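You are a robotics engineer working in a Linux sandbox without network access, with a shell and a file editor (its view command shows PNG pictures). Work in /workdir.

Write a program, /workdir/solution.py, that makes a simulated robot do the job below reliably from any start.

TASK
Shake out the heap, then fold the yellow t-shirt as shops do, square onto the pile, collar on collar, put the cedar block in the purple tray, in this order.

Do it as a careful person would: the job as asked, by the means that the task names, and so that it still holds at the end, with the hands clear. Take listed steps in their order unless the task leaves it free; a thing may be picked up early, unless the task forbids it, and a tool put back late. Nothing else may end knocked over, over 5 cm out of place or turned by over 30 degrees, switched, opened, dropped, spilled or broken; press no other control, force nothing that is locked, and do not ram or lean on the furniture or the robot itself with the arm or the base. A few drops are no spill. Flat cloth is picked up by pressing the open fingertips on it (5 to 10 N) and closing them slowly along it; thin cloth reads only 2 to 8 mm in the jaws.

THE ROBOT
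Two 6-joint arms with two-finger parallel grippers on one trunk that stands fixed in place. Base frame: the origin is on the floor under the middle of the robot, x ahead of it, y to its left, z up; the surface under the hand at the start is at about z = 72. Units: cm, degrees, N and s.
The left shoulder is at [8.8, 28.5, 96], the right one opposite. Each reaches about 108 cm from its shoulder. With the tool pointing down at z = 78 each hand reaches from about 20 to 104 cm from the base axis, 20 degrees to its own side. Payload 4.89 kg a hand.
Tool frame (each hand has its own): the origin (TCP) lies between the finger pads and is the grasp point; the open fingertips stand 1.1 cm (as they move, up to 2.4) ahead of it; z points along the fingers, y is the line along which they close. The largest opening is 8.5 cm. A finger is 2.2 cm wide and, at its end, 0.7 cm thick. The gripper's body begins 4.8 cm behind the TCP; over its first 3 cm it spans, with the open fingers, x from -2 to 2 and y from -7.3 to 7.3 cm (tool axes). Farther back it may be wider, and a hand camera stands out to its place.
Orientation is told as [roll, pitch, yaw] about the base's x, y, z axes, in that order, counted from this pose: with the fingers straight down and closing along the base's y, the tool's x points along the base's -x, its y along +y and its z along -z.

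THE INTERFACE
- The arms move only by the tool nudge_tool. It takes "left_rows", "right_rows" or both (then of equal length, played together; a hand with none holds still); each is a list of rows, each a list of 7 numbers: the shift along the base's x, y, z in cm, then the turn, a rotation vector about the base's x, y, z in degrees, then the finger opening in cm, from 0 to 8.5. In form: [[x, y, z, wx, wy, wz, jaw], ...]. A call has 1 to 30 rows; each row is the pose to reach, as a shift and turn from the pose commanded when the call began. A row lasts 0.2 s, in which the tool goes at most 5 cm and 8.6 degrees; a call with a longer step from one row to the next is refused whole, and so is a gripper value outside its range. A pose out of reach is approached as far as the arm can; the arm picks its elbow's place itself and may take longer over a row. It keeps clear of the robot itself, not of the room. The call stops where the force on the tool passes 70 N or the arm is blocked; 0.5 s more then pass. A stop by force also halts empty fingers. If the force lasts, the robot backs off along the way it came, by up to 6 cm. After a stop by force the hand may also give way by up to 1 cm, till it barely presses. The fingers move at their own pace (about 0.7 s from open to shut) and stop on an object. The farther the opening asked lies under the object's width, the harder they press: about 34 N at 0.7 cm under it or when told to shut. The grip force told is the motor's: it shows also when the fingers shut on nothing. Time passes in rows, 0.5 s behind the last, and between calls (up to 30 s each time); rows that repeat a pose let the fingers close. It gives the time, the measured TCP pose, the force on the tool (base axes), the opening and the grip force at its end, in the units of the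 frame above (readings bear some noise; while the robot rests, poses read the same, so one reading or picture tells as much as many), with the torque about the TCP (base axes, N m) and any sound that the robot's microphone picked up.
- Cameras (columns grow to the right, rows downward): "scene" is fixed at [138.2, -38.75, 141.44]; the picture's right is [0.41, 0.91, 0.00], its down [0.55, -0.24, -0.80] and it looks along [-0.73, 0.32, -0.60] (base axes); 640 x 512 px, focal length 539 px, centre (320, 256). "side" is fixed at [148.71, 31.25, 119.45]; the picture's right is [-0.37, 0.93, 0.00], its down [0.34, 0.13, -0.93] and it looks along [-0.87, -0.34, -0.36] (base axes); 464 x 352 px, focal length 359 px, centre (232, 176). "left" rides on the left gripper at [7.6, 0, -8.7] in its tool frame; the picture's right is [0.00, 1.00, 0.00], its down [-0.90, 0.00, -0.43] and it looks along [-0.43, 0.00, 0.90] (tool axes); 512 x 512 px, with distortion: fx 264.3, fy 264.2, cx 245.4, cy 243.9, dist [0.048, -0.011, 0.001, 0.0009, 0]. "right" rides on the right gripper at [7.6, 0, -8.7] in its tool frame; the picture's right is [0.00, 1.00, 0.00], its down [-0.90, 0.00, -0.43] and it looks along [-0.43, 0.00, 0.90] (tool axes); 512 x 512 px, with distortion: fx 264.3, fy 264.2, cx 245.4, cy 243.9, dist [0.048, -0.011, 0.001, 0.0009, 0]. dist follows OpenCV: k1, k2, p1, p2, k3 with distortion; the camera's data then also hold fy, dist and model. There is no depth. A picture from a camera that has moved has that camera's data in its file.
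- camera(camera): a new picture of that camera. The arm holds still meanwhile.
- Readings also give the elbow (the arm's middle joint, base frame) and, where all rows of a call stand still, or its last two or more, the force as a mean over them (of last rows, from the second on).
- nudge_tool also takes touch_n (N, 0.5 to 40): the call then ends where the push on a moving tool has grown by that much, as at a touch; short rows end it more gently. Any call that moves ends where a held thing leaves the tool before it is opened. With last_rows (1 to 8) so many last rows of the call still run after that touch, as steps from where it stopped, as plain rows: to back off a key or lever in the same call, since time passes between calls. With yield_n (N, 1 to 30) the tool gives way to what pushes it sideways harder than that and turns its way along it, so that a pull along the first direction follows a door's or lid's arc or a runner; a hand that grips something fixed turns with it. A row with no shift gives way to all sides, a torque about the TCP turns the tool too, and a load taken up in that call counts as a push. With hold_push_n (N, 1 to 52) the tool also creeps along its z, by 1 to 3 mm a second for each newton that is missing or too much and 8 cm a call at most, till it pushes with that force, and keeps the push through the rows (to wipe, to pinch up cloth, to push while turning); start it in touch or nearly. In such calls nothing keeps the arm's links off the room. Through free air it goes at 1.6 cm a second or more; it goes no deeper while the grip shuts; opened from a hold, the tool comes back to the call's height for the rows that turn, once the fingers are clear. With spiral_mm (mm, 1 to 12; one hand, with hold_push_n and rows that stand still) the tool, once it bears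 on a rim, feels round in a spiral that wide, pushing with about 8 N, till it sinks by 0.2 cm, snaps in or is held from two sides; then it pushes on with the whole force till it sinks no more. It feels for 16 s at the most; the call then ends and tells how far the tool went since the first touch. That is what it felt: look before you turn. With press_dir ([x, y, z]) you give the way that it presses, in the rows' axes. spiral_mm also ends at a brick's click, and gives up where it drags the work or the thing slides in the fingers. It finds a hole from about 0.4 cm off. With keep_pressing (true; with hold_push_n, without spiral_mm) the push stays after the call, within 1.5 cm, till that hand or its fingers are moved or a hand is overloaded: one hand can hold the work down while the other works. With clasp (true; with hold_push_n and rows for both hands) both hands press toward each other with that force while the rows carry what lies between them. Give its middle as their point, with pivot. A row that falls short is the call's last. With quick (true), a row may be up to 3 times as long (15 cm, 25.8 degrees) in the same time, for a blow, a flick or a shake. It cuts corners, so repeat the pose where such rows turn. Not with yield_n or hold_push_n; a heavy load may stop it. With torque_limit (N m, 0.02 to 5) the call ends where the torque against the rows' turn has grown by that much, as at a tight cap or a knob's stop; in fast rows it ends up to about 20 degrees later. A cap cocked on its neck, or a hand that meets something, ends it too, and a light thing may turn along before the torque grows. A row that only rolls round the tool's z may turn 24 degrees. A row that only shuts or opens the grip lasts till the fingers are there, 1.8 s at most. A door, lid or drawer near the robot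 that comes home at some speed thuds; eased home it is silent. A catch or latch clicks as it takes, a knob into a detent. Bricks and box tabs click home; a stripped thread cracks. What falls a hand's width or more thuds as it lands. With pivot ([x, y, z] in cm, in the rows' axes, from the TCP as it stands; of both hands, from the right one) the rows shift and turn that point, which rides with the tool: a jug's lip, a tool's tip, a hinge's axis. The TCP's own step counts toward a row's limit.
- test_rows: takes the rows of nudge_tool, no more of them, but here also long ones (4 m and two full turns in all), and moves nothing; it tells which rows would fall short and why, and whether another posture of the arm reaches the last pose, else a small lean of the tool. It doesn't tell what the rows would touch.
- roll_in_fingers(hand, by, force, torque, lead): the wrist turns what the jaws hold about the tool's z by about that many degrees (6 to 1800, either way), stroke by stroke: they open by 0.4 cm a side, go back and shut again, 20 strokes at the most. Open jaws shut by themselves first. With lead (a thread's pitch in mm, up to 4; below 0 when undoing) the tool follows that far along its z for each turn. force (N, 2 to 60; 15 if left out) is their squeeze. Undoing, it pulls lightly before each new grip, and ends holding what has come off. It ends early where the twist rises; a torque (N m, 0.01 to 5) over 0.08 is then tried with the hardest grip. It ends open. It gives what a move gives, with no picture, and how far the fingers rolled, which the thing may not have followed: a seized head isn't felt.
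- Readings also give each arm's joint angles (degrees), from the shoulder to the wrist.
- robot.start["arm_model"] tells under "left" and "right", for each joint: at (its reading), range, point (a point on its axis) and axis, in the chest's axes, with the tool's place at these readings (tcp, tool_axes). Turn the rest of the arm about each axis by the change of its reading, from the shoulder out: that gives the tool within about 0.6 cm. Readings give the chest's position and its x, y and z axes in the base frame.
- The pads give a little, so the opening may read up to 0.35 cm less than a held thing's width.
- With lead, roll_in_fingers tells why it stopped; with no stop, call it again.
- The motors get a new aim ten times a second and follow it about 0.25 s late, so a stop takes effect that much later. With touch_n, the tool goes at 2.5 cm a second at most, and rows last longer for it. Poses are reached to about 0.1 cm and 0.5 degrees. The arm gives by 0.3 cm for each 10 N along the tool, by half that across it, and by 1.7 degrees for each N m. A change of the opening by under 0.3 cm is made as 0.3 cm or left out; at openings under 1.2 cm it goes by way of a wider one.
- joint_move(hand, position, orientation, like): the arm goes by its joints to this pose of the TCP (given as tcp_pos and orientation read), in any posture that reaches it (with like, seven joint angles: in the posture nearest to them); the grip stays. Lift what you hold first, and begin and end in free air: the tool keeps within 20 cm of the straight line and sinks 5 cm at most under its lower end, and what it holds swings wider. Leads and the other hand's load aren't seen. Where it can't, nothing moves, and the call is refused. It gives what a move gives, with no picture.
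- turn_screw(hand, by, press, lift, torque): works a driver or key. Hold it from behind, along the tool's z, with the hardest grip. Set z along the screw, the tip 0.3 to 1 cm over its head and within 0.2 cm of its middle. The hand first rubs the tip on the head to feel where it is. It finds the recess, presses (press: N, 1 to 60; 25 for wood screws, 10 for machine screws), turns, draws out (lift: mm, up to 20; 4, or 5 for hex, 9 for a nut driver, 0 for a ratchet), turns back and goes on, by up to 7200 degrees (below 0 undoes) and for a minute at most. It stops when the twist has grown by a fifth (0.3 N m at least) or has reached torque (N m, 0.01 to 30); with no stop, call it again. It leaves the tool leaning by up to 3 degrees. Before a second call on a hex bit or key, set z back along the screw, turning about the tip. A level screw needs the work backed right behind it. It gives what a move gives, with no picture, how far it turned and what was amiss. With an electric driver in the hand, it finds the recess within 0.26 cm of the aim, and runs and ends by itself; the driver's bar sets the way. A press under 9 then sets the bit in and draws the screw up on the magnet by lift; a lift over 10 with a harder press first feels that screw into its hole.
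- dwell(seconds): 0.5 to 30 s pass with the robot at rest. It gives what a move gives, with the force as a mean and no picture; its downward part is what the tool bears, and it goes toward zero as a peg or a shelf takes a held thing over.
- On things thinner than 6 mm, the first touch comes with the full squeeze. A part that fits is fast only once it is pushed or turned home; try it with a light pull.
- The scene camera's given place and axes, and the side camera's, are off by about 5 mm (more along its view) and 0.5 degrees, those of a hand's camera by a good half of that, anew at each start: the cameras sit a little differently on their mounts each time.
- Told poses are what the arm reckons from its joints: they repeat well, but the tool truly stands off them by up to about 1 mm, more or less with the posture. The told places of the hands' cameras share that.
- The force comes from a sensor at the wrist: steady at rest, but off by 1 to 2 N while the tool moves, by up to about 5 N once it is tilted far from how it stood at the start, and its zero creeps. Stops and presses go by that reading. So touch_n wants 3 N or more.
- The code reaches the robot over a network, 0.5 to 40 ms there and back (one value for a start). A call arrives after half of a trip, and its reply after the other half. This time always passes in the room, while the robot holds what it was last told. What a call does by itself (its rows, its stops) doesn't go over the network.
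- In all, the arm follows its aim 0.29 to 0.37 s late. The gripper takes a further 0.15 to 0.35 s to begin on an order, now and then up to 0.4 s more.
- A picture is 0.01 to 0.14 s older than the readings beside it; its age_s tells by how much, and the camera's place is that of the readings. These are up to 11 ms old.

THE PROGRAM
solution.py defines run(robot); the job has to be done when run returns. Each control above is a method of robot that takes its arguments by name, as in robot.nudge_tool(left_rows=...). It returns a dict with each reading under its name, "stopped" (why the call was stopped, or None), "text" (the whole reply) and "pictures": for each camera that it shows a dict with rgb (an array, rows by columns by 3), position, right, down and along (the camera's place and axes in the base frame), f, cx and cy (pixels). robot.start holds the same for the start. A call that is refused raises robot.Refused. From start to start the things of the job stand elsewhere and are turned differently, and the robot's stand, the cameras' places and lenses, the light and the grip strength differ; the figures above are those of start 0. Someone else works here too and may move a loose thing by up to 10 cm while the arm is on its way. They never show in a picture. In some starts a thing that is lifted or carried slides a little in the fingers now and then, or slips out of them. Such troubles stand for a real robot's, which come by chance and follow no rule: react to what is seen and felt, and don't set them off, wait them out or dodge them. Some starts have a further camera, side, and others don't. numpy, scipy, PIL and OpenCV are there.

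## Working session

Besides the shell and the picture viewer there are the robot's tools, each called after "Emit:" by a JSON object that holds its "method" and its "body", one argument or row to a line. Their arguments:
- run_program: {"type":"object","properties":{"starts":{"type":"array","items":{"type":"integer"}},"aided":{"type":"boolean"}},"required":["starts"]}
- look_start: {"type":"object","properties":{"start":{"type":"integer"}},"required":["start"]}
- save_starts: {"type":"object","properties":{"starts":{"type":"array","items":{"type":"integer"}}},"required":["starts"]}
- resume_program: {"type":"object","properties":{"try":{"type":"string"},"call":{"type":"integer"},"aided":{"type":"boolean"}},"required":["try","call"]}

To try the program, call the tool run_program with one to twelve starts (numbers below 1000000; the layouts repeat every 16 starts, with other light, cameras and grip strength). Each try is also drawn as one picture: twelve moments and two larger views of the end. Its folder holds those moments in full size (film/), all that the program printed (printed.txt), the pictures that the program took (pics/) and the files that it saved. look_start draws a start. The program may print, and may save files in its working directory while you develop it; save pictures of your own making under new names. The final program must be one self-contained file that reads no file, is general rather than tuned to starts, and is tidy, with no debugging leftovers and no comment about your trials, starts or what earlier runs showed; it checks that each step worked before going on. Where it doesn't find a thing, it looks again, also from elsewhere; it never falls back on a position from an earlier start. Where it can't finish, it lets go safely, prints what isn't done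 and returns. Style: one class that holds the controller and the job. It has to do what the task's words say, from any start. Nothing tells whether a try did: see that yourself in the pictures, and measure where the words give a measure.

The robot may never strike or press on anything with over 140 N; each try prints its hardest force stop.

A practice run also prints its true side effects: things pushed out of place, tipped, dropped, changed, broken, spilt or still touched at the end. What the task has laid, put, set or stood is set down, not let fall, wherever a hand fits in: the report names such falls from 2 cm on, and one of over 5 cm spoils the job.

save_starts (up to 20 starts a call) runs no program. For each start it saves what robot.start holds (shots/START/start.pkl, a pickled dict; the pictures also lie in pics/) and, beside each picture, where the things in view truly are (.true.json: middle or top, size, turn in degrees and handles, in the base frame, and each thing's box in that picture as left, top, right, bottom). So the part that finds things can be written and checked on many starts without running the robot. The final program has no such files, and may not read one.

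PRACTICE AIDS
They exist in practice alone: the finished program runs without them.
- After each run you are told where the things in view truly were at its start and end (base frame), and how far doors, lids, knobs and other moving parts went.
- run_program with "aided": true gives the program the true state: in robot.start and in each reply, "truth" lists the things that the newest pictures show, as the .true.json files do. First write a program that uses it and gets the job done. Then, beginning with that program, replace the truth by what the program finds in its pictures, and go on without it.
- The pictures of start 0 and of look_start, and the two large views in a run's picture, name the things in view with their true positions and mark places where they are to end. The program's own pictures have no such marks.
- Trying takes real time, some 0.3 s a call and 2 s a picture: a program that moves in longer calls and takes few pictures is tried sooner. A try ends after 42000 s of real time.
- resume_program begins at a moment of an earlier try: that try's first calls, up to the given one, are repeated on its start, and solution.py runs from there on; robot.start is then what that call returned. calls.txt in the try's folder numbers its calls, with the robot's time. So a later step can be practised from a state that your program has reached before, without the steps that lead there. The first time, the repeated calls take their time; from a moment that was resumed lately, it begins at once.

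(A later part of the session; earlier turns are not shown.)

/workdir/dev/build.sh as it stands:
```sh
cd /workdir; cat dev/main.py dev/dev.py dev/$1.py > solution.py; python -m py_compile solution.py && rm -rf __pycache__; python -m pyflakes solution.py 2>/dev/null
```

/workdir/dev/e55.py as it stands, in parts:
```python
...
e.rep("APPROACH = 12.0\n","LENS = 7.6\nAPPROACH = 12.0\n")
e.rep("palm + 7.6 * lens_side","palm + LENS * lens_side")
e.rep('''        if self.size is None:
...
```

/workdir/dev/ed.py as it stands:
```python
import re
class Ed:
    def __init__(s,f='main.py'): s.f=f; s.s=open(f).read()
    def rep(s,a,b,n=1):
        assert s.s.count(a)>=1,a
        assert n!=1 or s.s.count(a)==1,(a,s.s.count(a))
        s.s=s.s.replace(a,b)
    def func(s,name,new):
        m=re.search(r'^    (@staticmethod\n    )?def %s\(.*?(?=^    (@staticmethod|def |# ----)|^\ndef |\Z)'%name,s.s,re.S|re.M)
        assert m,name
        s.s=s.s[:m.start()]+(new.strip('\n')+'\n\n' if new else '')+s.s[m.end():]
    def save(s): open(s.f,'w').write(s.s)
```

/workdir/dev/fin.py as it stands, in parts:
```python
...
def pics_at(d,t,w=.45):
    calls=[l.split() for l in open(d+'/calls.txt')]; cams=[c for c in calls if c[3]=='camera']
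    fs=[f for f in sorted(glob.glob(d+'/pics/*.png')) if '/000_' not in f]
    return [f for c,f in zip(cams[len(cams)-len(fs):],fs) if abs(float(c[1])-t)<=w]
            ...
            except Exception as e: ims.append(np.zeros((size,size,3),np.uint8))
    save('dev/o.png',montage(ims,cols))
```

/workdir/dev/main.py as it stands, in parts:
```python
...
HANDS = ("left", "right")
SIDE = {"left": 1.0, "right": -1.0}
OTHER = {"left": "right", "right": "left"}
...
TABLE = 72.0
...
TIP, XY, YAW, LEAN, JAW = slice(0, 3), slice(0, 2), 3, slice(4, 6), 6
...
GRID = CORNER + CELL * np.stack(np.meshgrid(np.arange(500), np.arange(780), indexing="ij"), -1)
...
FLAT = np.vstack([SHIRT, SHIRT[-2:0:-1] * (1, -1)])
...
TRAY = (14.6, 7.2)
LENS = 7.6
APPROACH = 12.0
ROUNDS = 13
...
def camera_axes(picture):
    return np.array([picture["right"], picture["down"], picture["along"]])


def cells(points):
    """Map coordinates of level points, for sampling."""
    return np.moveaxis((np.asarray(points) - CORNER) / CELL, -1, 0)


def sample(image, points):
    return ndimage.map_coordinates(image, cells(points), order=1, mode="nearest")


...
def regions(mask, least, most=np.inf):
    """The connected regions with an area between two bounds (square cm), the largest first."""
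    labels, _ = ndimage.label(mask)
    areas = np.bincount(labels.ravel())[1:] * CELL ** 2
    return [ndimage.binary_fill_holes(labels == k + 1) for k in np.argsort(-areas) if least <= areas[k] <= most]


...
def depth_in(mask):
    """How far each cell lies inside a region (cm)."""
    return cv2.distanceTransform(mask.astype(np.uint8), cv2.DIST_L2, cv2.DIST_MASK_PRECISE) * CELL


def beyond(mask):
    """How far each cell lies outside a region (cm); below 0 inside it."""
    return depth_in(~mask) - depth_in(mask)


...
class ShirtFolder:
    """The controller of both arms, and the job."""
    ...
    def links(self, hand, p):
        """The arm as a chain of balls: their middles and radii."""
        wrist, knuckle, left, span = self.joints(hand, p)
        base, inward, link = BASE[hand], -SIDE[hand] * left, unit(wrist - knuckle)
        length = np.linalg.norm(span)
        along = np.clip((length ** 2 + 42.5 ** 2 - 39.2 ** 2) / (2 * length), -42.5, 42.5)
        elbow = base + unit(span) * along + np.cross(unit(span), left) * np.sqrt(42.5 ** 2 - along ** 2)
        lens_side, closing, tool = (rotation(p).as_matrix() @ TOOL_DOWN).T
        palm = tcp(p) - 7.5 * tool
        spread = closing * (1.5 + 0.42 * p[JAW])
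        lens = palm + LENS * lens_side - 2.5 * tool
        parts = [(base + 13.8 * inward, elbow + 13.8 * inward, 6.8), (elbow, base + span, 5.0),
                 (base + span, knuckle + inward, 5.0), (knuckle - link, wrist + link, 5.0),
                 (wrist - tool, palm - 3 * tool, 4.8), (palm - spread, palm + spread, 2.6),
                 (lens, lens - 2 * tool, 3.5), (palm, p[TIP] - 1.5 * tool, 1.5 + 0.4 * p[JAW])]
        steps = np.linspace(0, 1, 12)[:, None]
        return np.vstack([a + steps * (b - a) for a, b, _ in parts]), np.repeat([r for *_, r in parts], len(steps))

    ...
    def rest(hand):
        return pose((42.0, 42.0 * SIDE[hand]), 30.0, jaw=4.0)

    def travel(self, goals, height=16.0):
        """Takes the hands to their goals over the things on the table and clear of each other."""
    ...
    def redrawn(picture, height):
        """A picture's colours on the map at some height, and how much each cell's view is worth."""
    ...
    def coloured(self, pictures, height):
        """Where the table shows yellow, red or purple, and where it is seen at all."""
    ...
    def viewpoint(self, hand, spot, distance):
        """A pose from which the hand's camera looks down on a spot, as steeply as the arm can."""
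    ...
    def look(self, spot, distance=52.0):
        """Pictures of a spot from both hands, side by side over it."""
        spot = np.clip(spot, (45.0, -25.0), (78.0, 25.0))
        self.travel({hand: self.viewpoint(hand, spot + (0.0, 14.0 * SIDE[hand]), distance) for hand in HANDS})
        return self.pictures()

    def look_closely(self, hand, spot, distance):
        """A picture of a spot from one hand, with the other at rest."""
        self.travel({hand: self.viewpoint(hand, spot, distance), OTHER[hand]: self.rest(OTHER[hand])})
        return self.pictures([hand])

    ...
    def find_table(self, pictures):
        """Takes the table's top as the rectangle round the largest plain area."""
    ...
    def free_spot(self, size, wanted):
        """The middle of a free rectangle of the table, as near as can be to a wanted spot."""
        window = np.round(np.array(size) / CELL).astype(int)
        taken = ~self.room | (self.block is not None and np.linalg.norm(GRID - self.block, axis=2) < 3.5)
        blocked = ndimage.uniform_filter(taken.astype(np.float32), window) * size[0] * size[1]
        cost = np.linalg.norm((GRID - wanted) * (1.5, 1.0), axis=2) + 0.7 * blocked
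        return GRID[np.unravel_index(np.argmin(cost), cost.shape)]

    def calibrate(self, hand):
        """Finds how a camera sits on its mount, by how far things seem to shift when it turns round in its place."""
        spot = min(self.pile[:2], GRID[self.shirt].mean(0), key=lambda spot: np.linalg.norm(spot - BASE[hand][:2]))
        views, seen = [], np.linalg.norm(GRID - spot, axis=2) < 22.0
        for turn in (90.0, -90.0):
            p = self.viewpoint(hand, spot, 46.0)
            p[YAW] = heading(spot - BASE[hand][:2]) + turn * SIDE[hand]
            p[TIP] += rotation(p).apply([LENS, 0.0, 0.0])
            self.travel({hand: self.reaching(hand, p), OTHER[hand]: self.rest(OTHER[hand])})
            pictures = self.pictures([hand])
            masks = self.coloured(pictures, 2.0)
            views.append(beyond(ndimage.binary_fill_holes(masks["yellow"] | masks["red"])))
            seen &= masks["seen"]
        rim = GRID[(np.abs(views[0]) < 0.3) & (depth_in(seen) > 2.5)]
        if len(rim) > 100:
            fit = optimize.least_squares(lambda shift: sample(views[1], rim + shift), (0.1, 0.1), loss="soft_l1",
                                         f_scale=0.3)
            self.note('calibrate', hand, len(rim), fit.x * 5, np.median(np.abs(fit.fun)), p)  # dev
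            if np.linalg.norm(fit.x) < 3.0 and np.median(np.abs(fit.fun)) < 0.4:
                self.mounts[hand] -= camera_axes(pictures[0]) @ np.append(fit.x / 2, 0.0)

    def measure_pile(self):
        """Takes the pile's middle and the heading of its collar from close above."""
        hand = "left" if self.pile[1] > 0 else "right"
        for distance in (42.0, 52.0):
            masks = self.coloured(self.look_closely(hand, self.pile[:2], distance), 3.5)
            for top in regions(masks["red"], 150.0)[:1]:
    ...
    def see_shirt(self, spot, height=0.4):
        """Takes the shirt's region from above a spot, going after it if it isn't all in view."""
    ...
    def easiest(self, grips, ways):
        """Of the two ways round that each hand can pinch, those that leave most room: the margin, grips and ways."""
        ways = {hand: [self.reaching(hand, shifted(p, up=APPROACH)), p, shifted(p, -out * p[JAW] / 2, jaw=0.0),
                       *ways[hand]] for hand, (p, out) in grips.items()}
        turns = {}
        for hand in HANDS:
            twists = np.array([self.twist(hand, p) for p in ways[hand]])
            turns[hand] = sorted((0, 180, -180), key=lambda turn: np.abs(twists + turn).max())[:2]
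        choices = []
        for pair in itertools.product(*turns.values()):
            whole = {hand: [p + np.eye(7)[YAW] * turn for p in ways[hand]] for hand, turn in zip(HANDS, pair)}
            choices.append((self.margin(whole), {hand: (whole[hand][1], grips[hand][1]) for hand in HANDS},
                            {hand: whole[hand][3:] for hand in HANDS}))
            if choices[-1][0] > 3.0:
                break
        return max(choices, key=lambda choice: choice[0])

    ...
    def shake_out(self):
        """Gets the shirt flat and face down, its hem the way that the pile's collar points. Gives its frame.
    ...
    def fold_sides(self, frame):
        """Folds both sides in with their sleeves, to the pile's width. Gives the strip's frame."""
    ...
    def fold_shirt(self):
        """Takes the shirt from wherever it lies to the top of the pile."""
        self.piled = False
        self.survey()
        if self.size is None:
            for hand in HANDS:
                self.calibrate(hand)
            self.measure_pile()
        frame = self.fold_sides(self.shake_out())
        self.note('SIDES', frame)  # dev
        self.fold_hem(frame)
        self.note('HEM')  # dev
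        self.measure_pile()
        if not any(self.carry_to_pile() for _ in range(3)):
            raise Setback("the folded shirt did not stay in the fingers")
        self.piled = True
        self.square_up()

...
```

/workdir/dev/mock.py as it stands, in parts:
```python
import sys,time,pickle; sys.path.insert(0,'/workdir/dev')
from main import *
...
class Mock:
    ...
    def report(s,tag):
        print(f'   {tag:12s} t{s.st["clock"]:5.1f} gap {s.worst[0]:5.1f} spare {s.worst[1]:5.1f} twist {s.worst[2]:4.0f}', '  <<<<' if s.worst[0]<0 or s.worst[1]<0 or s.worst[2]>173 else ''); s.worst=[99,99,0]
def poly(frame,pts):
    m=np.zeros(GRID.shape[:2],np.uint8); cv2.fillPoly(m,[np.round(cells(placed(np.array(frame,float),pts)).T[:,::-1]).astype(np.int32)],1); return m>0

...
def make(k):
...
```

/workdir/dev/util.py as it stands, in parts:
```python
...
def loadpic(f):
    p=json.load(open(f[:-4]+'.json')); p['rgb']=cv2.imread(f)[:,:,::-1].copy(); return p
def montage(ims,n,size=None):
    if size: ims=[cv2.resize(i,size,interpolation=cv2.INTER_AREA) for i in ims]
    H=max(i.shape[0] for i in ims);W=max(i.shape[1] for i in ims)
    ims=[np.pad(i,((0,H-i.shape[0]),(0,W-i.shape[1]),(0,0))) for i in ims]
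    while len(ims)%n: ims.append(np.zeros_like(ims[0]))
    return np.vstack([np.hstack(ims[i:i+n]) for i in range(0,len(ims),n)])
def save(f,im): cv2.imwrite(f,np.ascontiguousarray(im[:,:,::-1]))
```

Emit:
{"method": "run_program", "body": {
  "starts": [613,610,661,646,648,473,643,650]
}}

```text
start 613: the program ran to its end; ended at 28 s after 21 calls; force stops 0; side effects: none; picture: runs/033_start613/film.png
truly, at the start (base frame, cm): yellow t-shirt middle [68.9, 38.9, 75.2], its own corners (two of the hem, then the upper outer ends) [[67.5, 46.7, 72.1], [69.1, 39.6, 72.1], [59.6, 32.9, 72.1], [75.9, 45.2, 72.1]], the middle of its top edge [67.5, 30.3, 72.5], 21% lying open; cedar block middle [88.9, 32.3, 73.1], turned 97.0 degrees; purple tray top [94.3, -35.0, 72.6], turned 90.0 degrees
truly, at the end (base frame, cm): yellow t-shirt middle [68.9, 38.9, 75.2], its own corners (two of the hem, then the upper outer ends) [[67.5, 46.7, 72.1], [69.1, 39.6, 72.1], [59.6, 32.9, 72.1], [75.9, 45.2, 72.1]], the middle of its top edge [67.5, 30.3, 72.5], 21% lying open; cedar block middle [88.9, 32.3, 73.1], turned 97.0 degrees; purple tray top [94.3, -35.0, 72.6], turned 90.0 degrees
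pile [77.94, -35.34, -178.05] [22.86, 19.15]
pile [77.46, -35.38, -177.74] [22.89, 19.14]
block [88.72, 32.5]
block [88.93, 32.3]
[   16  12.4] calibrate left 499 [2.1, 2.0] 0.18 [66.0, 31.3, 108.0, -92.9, -0.0, 0.0, 8.5]
[   25  20.8] calibrate right 596 [-1.1, 4.1] 0.27 [76.9, -28.2, 108.0, 94.8, -0.0, -0.0, 8.5]

start 610: the program ran to its end; ended at 28 s after 21 calls; force stops 0; side effects: none; picture: runs/033_start610/film.png
truly, at the start (base frame, cm): yellow t-shirt middle [68.1, 33.0, 75.2], its own corners (two of the hem, then the upper outer ends) [[68.7, 40.9, 72.1], [68.5, 33.6, 72.1], [57.6, 29.5, 72.1], [76.4, 37.4, 72.1]], the middle of its top edge [64.6, 25.0, 72.5], 21% lying open; cedar block middle [92.2, 31.0, 73.1], turned 110.0 degrees; purple tray top [94.3, -40.0, 72.6], turned 90.0 degrees; folded red t-shirt middle [77.2, -40.5, 75.7], turned 91.0 degrees; folded blue t-shirt middle [77.7, -39.9, 73.6], turned 89.0 degrees; yellow cleaning cloth middle [27.7, 67.8, 88.1], its own corners [[38.1, 75.7, 88.2], [18.4, 76.3, 88.1], [17.6, 60.5, 88.1], [37.3, 59.8, 88.1]], 100% lying open; order board middle [81.5, -40.0, 73.5], turned 90.0 degrees
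truly, at the end (base frame, cm): yellow t-shirt middle [68.1, 33.0, 75.2], its own corners (two of the hem, then the upper outer ends) [[68.7, 40.9, 72.1], [68.5, 33.6, 72.1], [57.6, 29.5, 72.1], [76.4, 37.4, 72.1]], the middle of its top edge [64.6, 25.0, 72.5], 21% lying open; cedar block middle [92.2, 31.0, 73.1], turned 110.0 degrees; purple tray top [94.3, -40.0, 72.6], turned 90.0 degrees
pile [77.61, -40.54, -177.95] [23.48, 19.4]
pile [77.79, -40.49, -177.84] [23.58, 19.41]
block [92.67, 30.72]
block [92.2, 30.9]
[   16  12.4] calibrate left 441 [-2.5, -4.4] 0.25 [65.1, 25.1, 108.0, -98.6, -0.0, 0.0, 8.5]
[   25  21.0] calibrate right 444 [1.9, -0.7] 0.18 [77.5, -34.1, 108.0, 90.3, -0.0, -0.0, 8.5]

start 661: the program ran to its end; ended at 28 s after 21 calls; force stops 0; side effects: none; picture: runs/033_start661/film.png
truly, at the start (base frame, cm): yellow t-shirt middle [68.9, 38.9, 75.2], its own corners (two of the hem, then the upper outer ends) [[67.5, 46.7, 72.1], [69.1, 39.6, 72.1], [59.6, 32.9, 72.1], [75.9, 45.2, 72.1]], the middle of its top edge [67.5, 30.3, 72.5], 21% lying open; cedar block middle [88.9, 32.3, 73.1], turned 97.0 degrees; purple tray top [94.3, -35.0, 72.6], turned 90.0 degrees; yellow cleaning cloth middle [27.7, 72.7, 88.1], its own corners [[38.1, 80.7, 88.2], [18.4, 81.3, 88.1], [17.7, 65.4, 88.1], [37.3, 64.8, 88.1]], 100% lying open; folded red t-shirt middle [77.2, -35.5, 75.7], turned 91.0 degrees
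truly, at the end (base frame, cm): yellow t-shirt middle [68.9, 38.9, 75.2], its own corners (two of the hem, then the upper outer ends) [[67.5, 46.7, 72.1], [69.1, 39.6, 72.1], [59.6, 32.9, 72.1], [75.9, 45.2, 72.1]], the middle of its top edge [67.5, 30.3, 72.5], 21% lying open; cedar block middle [88.9, 32.3, 73.1], turned 97.0 degrees; purple tray top [94.3, -35.0, 72.6], turned 90.0 degrees
pile [77.69, -35.75, -177.86] [22.86, 18.9]
pile [77.46, -35.51, -177.96] [22.9, 18.94]
block [88.62, 32.25]
block [88.88, 32.25]
[   16  12.2] calibrate left 486 [0.5, 1.0] 0.23 [65.8, 30.8, 108.0, -93.4, -0.0, 0.0, 8.5]
[   25  20.6] calibrate right 591 [2.0, 2.0] 0.16 [76.7, -28.7, 108.0, 94.5, -0.0, -0.0, 8.5]

start 646: the program ran to its end; ended at 27 s after 21 calls; force stops 0; side effects: none; picture: runs/033_start646/film.png
truly, at the start (base frame, cm): yellow t-shirt middle [71.9, 33.7, 75.2], its own corners (two of the hem, then the upper outer ends) [[71.4, 41.6, 72.1], [72.3, 34.4, 72.1], [62.1, 28.7, 72.1], [79.6, 39.3, 72.1]], the middle of its top edge [69.7, 25.3, 72.5], 20% lying open; cedar block middle [92.7, 31.5, 73.1], turned 62.0 degrees; purple tray top [94.3, -40.0, 72.6], turned 90.0 degrees; yellow cleaning cloth middle [27.7, 67.7, 88.1], its own corners [[38.1, 75.7, 88.2], [18.4, 76.3, 88.1], [17.7, 60.4, 88.1], [37.3, 59.8, 88.1]], 100% lying open
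truly, at the end (base frame, cm): yellow t-shirt middle [71.9, 33.7, 75.2], its own corners (two of the hem, then the upper outer ends) [[71.4, 41.6, 72.1], [72.3, 34.4, 72.1], [62.1, 28.7, 72.1], [79.6, 39.3, 72.1]], the middle of its top edge [69.7, 25.3, 72.5], 20% lying open; cedar block middle [92.7, 31.5, 73.1], turned 62.0 degrees; purple tray top [94.3, -40.0, 72.6], turned 90.0 degrees
pile [77.5, -41.0, -177.78] [23.2, 19.2]
pile [77.5, -40.43, -177.71] [23.25, 19.25]
block [92.56, 31.41]
block [92.76, 31.49]
[   16  12.1] calibrate left 485 [-0.7, 1.9] 0.17 [68.7, 25.8, 108.0, -97.5, -0.0, 0.0, 8.5]
[   25  20.5] calibrate right 556 [2.0, 1.8] 0.13 [77.3, -33.9, 108.0, 90.4, -0.0, -0.0, 8.5]

start 648: the program ran to its end; ended at 28 s after 21 calls; force stops 0; side effects: none; picture: runs/033_start648/film.png
truly, at the start (base frame, cm): yellow t-shirt middle [72.2, 37.8, 75.2], its own corners (two of the hem, then the upper outer ends) [[72.1, 45.7, 72.1], [72.6, 38.4, 72.1], [62.1, 33.3, 72.1], [80.2, 42.9, 72.1]], the middle of its top edge [69.5, 29.5, 72.5], 21% lying open; cedar block middle [91.9, 36.6, 73.1], turned 90.0 degrees; purple tray top [94.3, -35.0, 72.6], turned 90.0 degrees; yellow cleaning cloth middle [27.7, 72.7, 88.1], its own corners [[38.1, 80.7, 88.2], [18.4, 81.3, 88.1], [17.7, 65.4, 88.1], [37.3, 64.8, 88.1]], 100% lying open
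truly, at the end (base frame, cm): yellow t-shirt middle [72.2, 37.8, 75.2], its own corners (two of the hem, then the upper outer ends) [[72.1, 45.7, 72.1], [72.6, 38.4, 72.1], [62.1, 33.3, 72.1], [80.2, 42.9, 72.1]], the middle of its top edge [69.5, 29.5, 72.5], 21% lying open; cedar block middle [91.9, 36.6, 73.1], turned 90.0 degrees; purple tray top [94.3, -35.0, 72.6], turned 90.0 degrees
pile [77.12, -35.75, -177.74] [22.45, 18.7]
pile [77.32, -35.41, -178.09] [22.61, 18.72]
block [92.0, 36.25]
block [92.0, 36.5]
[   17  12.3] calibrate left 506 [-3.2, 0.6] 0.15 [69.5, 29.4, 108.0, -94.3, -0.0, 0.0, 8.5]
[   26  20.7] calibrate right 560 [0.9, -1.9] 0.15 [75.8, -28.3, 108.0, 94.9, -0.0, -0.0, 8.5]

start 473: the program ran to its end; ended at 29 s after 21 calls; force stops 0; side effects: none; picture: runs/033_start473/film.png
truly, at the start (base frame, cm): yellow t-shirt middle [71.4, 32.4, 75.2], its own corners (two of the hem, then the upper outer ends) [[72.7, 40.3, 72.1], [71.9, 33.0, 72.1], [60.8, 29.6, 72.1], [80.1, 36.2, 72.1]], the middle of its top edge [67.5, 24.7, 72.5], 21% lying open; cedar block middle [95.6, 30.4, 73.1], turned 71.0 degrees; purple tray top [98.0, -40.4, 72.6], turned 89.0 degrees; yellow cleaning cloth middle [32.7, 67.7, 88.1], its own corners [[43.1, 75.7, 88.2], [23.4, 76.3, 88.1], [22.7, 60.4, 88.1], [42.3, 59.8, 88.1]], 100% lying open
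truly, at the end (base frame, cm): yellow t-shirt middle [71.4, 32.4, 75.2], its own corners (two of the hem, then the upper outer ends) [[72.7, 40.3, 72.1], [71.9, 33.0, 72.1], [60.8, 29.6, 72.1], [80.1, 36.2, 72.1]], the middle of its top edge [67.5, 24.7, 72.5], 21% lying open; cedar block middle [95.6, 30.4, 73.1], turned 71.0 degrees; purple tray top [98.0, -40.4, 72.6], turned 89.0 degrees
pile [80.75, -41.0, -179.18] [22.7, 18.7]
pile [81.0, -40.5, -179.38] [22.7, 18.7]
block [95.19, 30.44]
block [95.68, 30.4]
[   16  12.2] calibrate left 474 [0.8, 4.3] 0.19 [67.6, 24.7, 108.0, -98.6, -0.0, 0.0, 8.5]
[   25  20.7] calibrate right 452 [4.1, -1.9] 0.23 [80.3, -34.1, 108.0, 90.2, -0.0, -0.0, 8.5]

start 643: the program ran to its end; ended at 28 s after 21 calls; force stops 0; side effects: none; picture: runs/033_start643/film.png
truly, at the start (base frame, cm): yellow t-shirt middle [64.2, -18.2, 75.2], its own corners (two of the hem, then the upper outer ends) [[62.5, -25.9, 72.1], [63.7, -18.7, 72.1], [75.0, -16.1, 72.1], [55.3, -21.4, 72.1]], the middle of its top edge [68.7, -10.7, 72.5], 21% lying open; cedar block middle [37.6, -9.8, 73.1], turned -61.0 degrees; folded red t-shirt middle [54.7, 60.6, 75.7], turned -88.0 degrees; folded blue t-shirt middle [54.1, 60.0, 73.6], turned -91.0 degrees; order board middle [50.3, 60.1, 73.5], turned -90.0 degrees
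truly, at the end (base frame, cm): yellow t-shirt middle [64.2, -18.2, 75.2], its own corners (two of the hem, then the upper outer ends) [[62.5, -25.9, 72.1], [63.7, -18.7, 72.1], [75.0, -16.1, 72.1], [55.3, -21.4, 72.1]], the middle of its top edge [68.7, -10.7, 72.5], 21% lying open; cedar block middle [37.6, -9.8, 73.1], turned -61.0 degrees; purple tray top [37.5, 60.1, 72.6], turned -90.0 degrees; folded red t-shirt middle [54.7, 60.6, 75.7], turned -88.0 degrees; order board middle [50.3, 60.1, 73.5], turned -90.0 degrees; folded blue t-shirt middle [54.1, 60.0, 73.6], turned -91.0 degrees
pile [54.13, 60.43, 2.23] [22.5, 18.79]
pile [54.41, 60.63, 2.69] [22.44, 18.85]
block [37.88, -9.63]
block [37.53, -9.68]
[   17  13.1] calibrate left 487 [-3.3, 1.7] 0.16 [55.7, 54.7, 108.0, -67.9, -0.0, -0.0, 8.5]
[   25  21.1] calibrate right 460 [-1.6, 4.0] 0.19 [60.0, -11.2, 108.0, 112.0, -0.0, -0.0, 8.5]

start 650: the program ran to its end; ended at 28 s after 21 calls; force stops 0; side effects: none; picture: runs/033_start650/film.png
truly, at the start (base frame, cm): yellow t-shirt middle [88.7, -39.6, 75.2], its own corners (two of the hem, then the upper outer ends) [[88.7, -47.5, 72.1], [88.3, -40.2, 72.1], [98.8, -35.1, 72.1], [80.7, -44.7, 72.1]], the middle of its top edge [91.4, -31.3, 72.5], 20% lying open; cedar block middle [66.0, -33.0, 73.1], turned -115.0 degrees; purple tray top [60.7, 35.0, 72.6], turned -90.0 degrees; order board middle [73.5, 35.0, 73.5], turned -90.0 degrees; folded red t-shirt middle [77.8, 35.5, 75.7], turned -89.0 degrees; folded blue t-shirt middle [77.3, 34.9, 73.6], turned -91.0 degrees
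truly, at the end (base frame, cm): yellow t-shirt middle [88.7, -39.6, 75.2], its own corners (two of the hem, then the upper outer ends) [[88.7, -47.5, 72.1], [88.3, -40.2, 72.1], [98.8, -35.1, 72.1], [80.7, -44.7, 72.1]], the middle of its top edge [91.4, -31.3, 72.5], 20% lying open; cedar block middle [66.0, -33.0, 73.1], turned -115.0 degrees; purple tray top [60.7, 35.0, 72.6], turned -90.0 degrees; order board middle [73.5, 35.0, 73.5], turned -90.0 degrees
pile [77.91, 34.8, 2.12] [22.93, 19.18]
pile [77.7, 35.4, 1.85] [22.86, 19.2]
block [66.1, -32.93]
block [66.1, -32.93]
[   17  12.4] calibrate left 545 [-6.4, -2.0] 0.27 [76.6, 27.5, 108.0, -95.4, -0.0, 0.0, 8.5]
[   25  21.0] calibrate right 460 [-0.7, 0.3] 0.23 [86.9, -32.3, 108.0, 91.4, -0.0, -0.0, 8.5]
```

```bash
cd /workdir; cat > dev/t45.py <<'EOF'
import sys; sys.path.insert(0,'/workdir/dev')
from mock import *
from fin import *
ims=[]
for d in sorted(glob.glob('runs/033_start*')):
    k=int(d.split('start')[1]); r=Mock(k%16); b=ShirtFolder(r)
    fs=[f for f in sorted(glob.glob(d+'/pics/*.png')) if '000_' not in f]
    b.find_table([loadpic(f) for f in fs[:4]])
    p=loadpic(fs[-3]); m=b.coloured([p],3.5); top=regions(m['red'],150.)[0]
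    rgb=np.clip(b.redrawn(p,3.5)[0],0,255).astype(np.uint8); c=cells(GRID[top].mean(0)).astype(int)
    s=np.s_[c[0]-65:c[0]+65,c[1]-55:c[1]+55]
    im=cv2.resize(rgb[s],None,fx=4,fy=4,interpolation=cv2.INTER_CUBIC); t=cv2.resize(top[s].astype(np.uint8),None,fx=4,fy=4,interpolation=0)
    cv2.drawContours(im,cv2.findContours(t,0,1)[0],-1,(0,255,0),1); cv2.putText(im,str(k),(4,14),0,.5,(0,0,255),1); ims.append(im)
save('dev/o.png',montage(ims,4))
EOF
python dev/t45.py
```

```text
(no output)
```

View /workdir/dev/o.png

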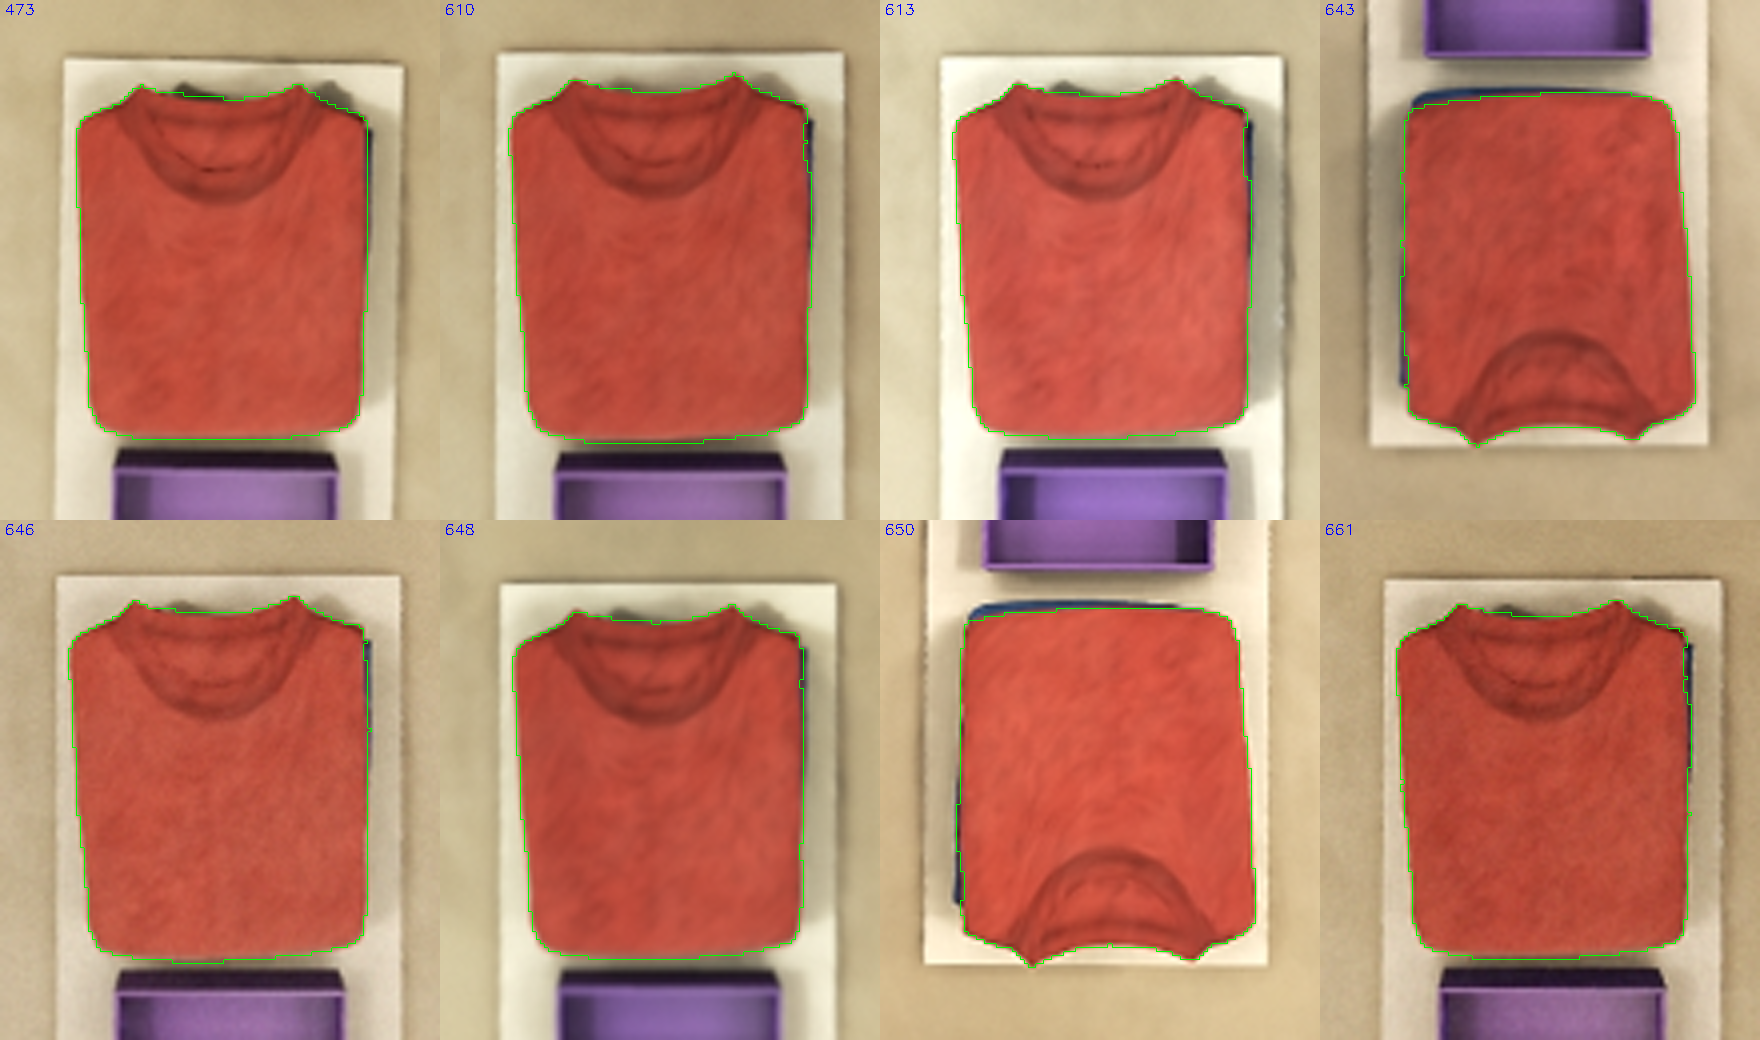

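```bash
cd /workdir/dev; cat > e56.py <<'EOF'
from ed import Ed
e=Ed()
e.func('calibrate','''
    def calibrate(self, hand):
        """Finds where a camera truly sits on its mount: there, its views of the flat shirt from all round agree."""
        spot, views, seen = GRID[self.shirt].mean(0), [], self.table
        for aside, yaw in SIDE[hand] * np.array([(14.0, 0.0), (-14.0, 0.0), (0.0, -160.0)]):
            p = self.viewpoint(hand, spot + (0.0, aside), 50.0)
            p[YAW] = yaw
            self.travel({hand: p, OTHER[hand]: self.rest(OTHER[hand])})
            pictures = self.pictures([hand])
            masks = self.coloured(pictures, 0.3)
            views.append((pictures[0], beyond(ndimage.binary_fill_holes(masks["yellow"]))))
            seen = seen & masks["seen"]
        rim = GRID[(np.abs(views[0][1]) < 0.3) & (depth_in(seen) > 2.5)]

        def misfit(mount):
            distances = []
            for picture, outside in views:
                place, shift = picture["position"], mount @ camera_axes(picture)
                distances.append(sample(outside, rim - shift[:2] - (rim - place[:2]) * shift[2] / (place[2] - TABLE)))
            return np.append(distances - np.mean(distances, 0), 0.3 * mount)

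        fit = optimize.least_squares(misfit, np.full(3, 0.1), loss="soft_l1", f_scale=0.3)
        self.note('calibrate', hand, len(rim), fit.x * 10, np.median(np.abs(fit.fun)))  # dev
        if np.linalg.norm(fit.x) < 2.5 and np.median(np.abs(fit.fun)) < 0.3:
            self.mounts[hand] += fit.x
''')
e.rep("LENS = 7.6\n","")
e.rep("palm + LENS * lens_side","palm + 7.6 * lens_side")
e.rep('''            for hand in HANDS:
                self.calibrate(hand)
            self.measure_pile()
        frame = self.fold_sides(self.shake_out())
''','''            self.measure_pile()
        frame = self.shake_out()
        for hand in HANDS:
            self.calibrate(hand)
        self.measure_pile()
        self.see_shirt(GRID[self.shirt].mean(0))
        frame = self.fold_sides(self.fit(FLAT, frame))
''')
e.save()
EOF
python e56.py; awk 'length>120 && !/# dev/' main.py
cat > t46.py <<'EOF'
from mock import *
for k in (210,211,217,221,213,208,218):
    r,b=make(k); L=b.free_spot((46,45),(65,0)); b.shirt=poly((*(L-(21,0)),0),FLAT); b.look(L); r.report('look')
    b.pictures=lambda hands=HANDS:[dict(position=np.array([60,0,120.]),right=[0,1,0],down=[1,0,0],along=[0,0,-1])]
    b.coloured=lambda *a:dict(yellow=b.shirt,seen=b.table)
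    for h in HANDS: b.calibrate(h); r.report(f'cal {L}')
    b.look_closely('left' if b.pile[1]>0 else 'right',b.pile[:2],42.); r.report('pile'); print(b.mounts)
EOF
python t46.py
```

```text
   start        t  2.1 gap  33.5 spare  25.2 twist   22 
   look         t  4.2 gap  12.7 spare  13.9 twist   15 
   cal [65.  0.] t 12.5 gap  16.6 spare   1.6 twist  134 
   cal [65.  0.] t 23.2 gap  22.6 spare   1.6 twist  134 
   pile         t 27.7 gap  36.1 spare  10.1 twist  128 
{'left': array([0.1, 0.1, 0.1]), 'right': array([0.1, 0.1, 0.1])}
   start        t  1.9 gap  33.5 spare  22.9 twist   22 
   look         t  4.0 gap  12.7 spare  13.9 twist   15 
   cal [65.  0.] t 12.3 gap  16.6 spare   1.6 twist  134 
   cal [65.  0.] t 23.0 gap  22.6 spare   1.6 twist  134 
   pile         t 27.5 gap  35.7 spare  11.3 twist  128 
{'left': array([0.1, 0.1, 0.1]), 'right': array([0.1, 0.1, 0.1])}
   start        t  2.3 gap  33.5 spare  21.9 twist   22 
   look         t  4.4 gap  12.7 spare  13.9 twist   15 
   cal [65.  0.] t 12.7 gap  16.6 spare   1.6 twist  134 
   cal [65.  0.] t 23.4 gap  22.6 spare   1.6 twist  134 
   pile         t 27.9 gap  36.2 spare  10.0 twist  128 
{'left': array([0.1, 0.1, 0.1]), 'right': array([0.1, 0.1, 0.1])}
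   start        t  1.7 gap  33.5 spare  26.3 twist   22 
   look         t  4.0 gap  12.7 spare  11.6 twist   16 
   cal [68.2  0. ] t 12.5 gap  16.2 spare   5.0 twist  136 
   cal [68.2  0. ] t 23.2 gap  25.3 spare   5.0 twist  136 
   pile         t 27.7 gap  36.1 spare   9.2 twist  129 
{'left': array([0.1, 0.1, 0.1]), 'right': array([0.1, 0.1, 0.1])}
   start        t  2.3 gap  33.5 spare  22.6 twist   22 
   look         t  4.6 gap  12.7 spare  13.1 twist   16 
   cal [65.   2.2] t 13.1 gap  16.4 spare   2.9 twist  136 
   cal [65.   2.2] t 23.8 gap  22.1 spare   5.7 twist  133 
   pile         t 28.3 gap  35.5 spare   9.0 twist  126 
{'left': array([0.1, 0.1, 0.1]), 'right': array([0.1, 0.1, 0.1])}
   start        t  2.3 gap  33.5 spare  22.3 twist   22 
   look         t  4.4 gap  12.7 spare  13.9 twist   15 
   cal [65.  0.] t 12.7 gap  16.6 spare   1.6 twist  134 
   cal [65.  0.] t 23.4 gap  22.6 spare   1.6 twist  134 
   pile         t 27.9 gap  36.1 spare  10.5 twist  128 
{'left': array([0.1, 0.1, 0.1]), 'right': array([0.1, 0.1, 0.1])}
   start        t  2.1 gap  33.5 spare  25.4 twist   22 
   look         t  4.4 gap  12.7 spare   9.3 twist   16 
   cal [70.5 -2. ] t 12.9 gap  16.0 spare   2.4 twist  135 
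   cal [70.5 -2. ] t 23.6 gap  27.9 spare   4.7 twist  138 
   pile         t 28.1 gap  37.3 spare   8.6 twist  131 
{'left': array([0.1, 0.1, 0.1]), 'right': array([0.1, 0.1, 0.1])}
```

```bash
cd /workdir/dev; cat > e57.py <<'EOF'
from ed import Ed
e=Ed()
e.rep('ndimage.map_coordinates(image, cells(points), order=1, mode="nearest")','ndimage.map_coordinates(image, cells(points), output=float, order=1, mode="nearest")')
e.save()
EOF
python e57.py; python t46.py | grep left | head -2
cat > t47.py <<'EOF'
from mock import *
import main
r,b=make(210)
new=main.sample
old=lambda image,points: ndimage.map_coordinates(image, cells(points), order=1, mode="nearest")
for T in ((44,0.4,1.),(86,0.5,181.)):
  b.shirt=poly(T,FLAT)
  for s in (old,new):
    main.sample=s; print([ (b.fit(FLAT,np.array(T)+d)-T).round(2).tolist() for d in ((1,-1,-2),(-.5,.5,3),(0,0,-1.5))])
EOF
python t47.py
```

```text
{'left': array([ 0., -0., -0.]), 'right': array([ 0., -0., -0.])}
{'left': array([ 0., -0., -0.]), 'right': array([ 0., -0., -0.])}
   start        t  2.1 gap  33.5 spare  25.2 twist   22 
[[-0.05, 0.09, -0.48], [-0.06, 0.01, 0.03], [-0.04, 0.06, -0.17]]
[[-0.05, 0.04, -0.12], [-0.05, 0.04, -0.1], [-0.06, 0.04, -0.07]]
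[[0.07, 0.04, 0.04], [0.07, 0.05, 0.05], [0.07, -0.03, 0.09]]
[[0.07, 0.04, 0.04], [0.07, 0.04, 0.04], [0.07, 0.04, 0.04]]
```

```bash
cd /workdir; sh dev/build.sh r8
```

```text
(no output)
```

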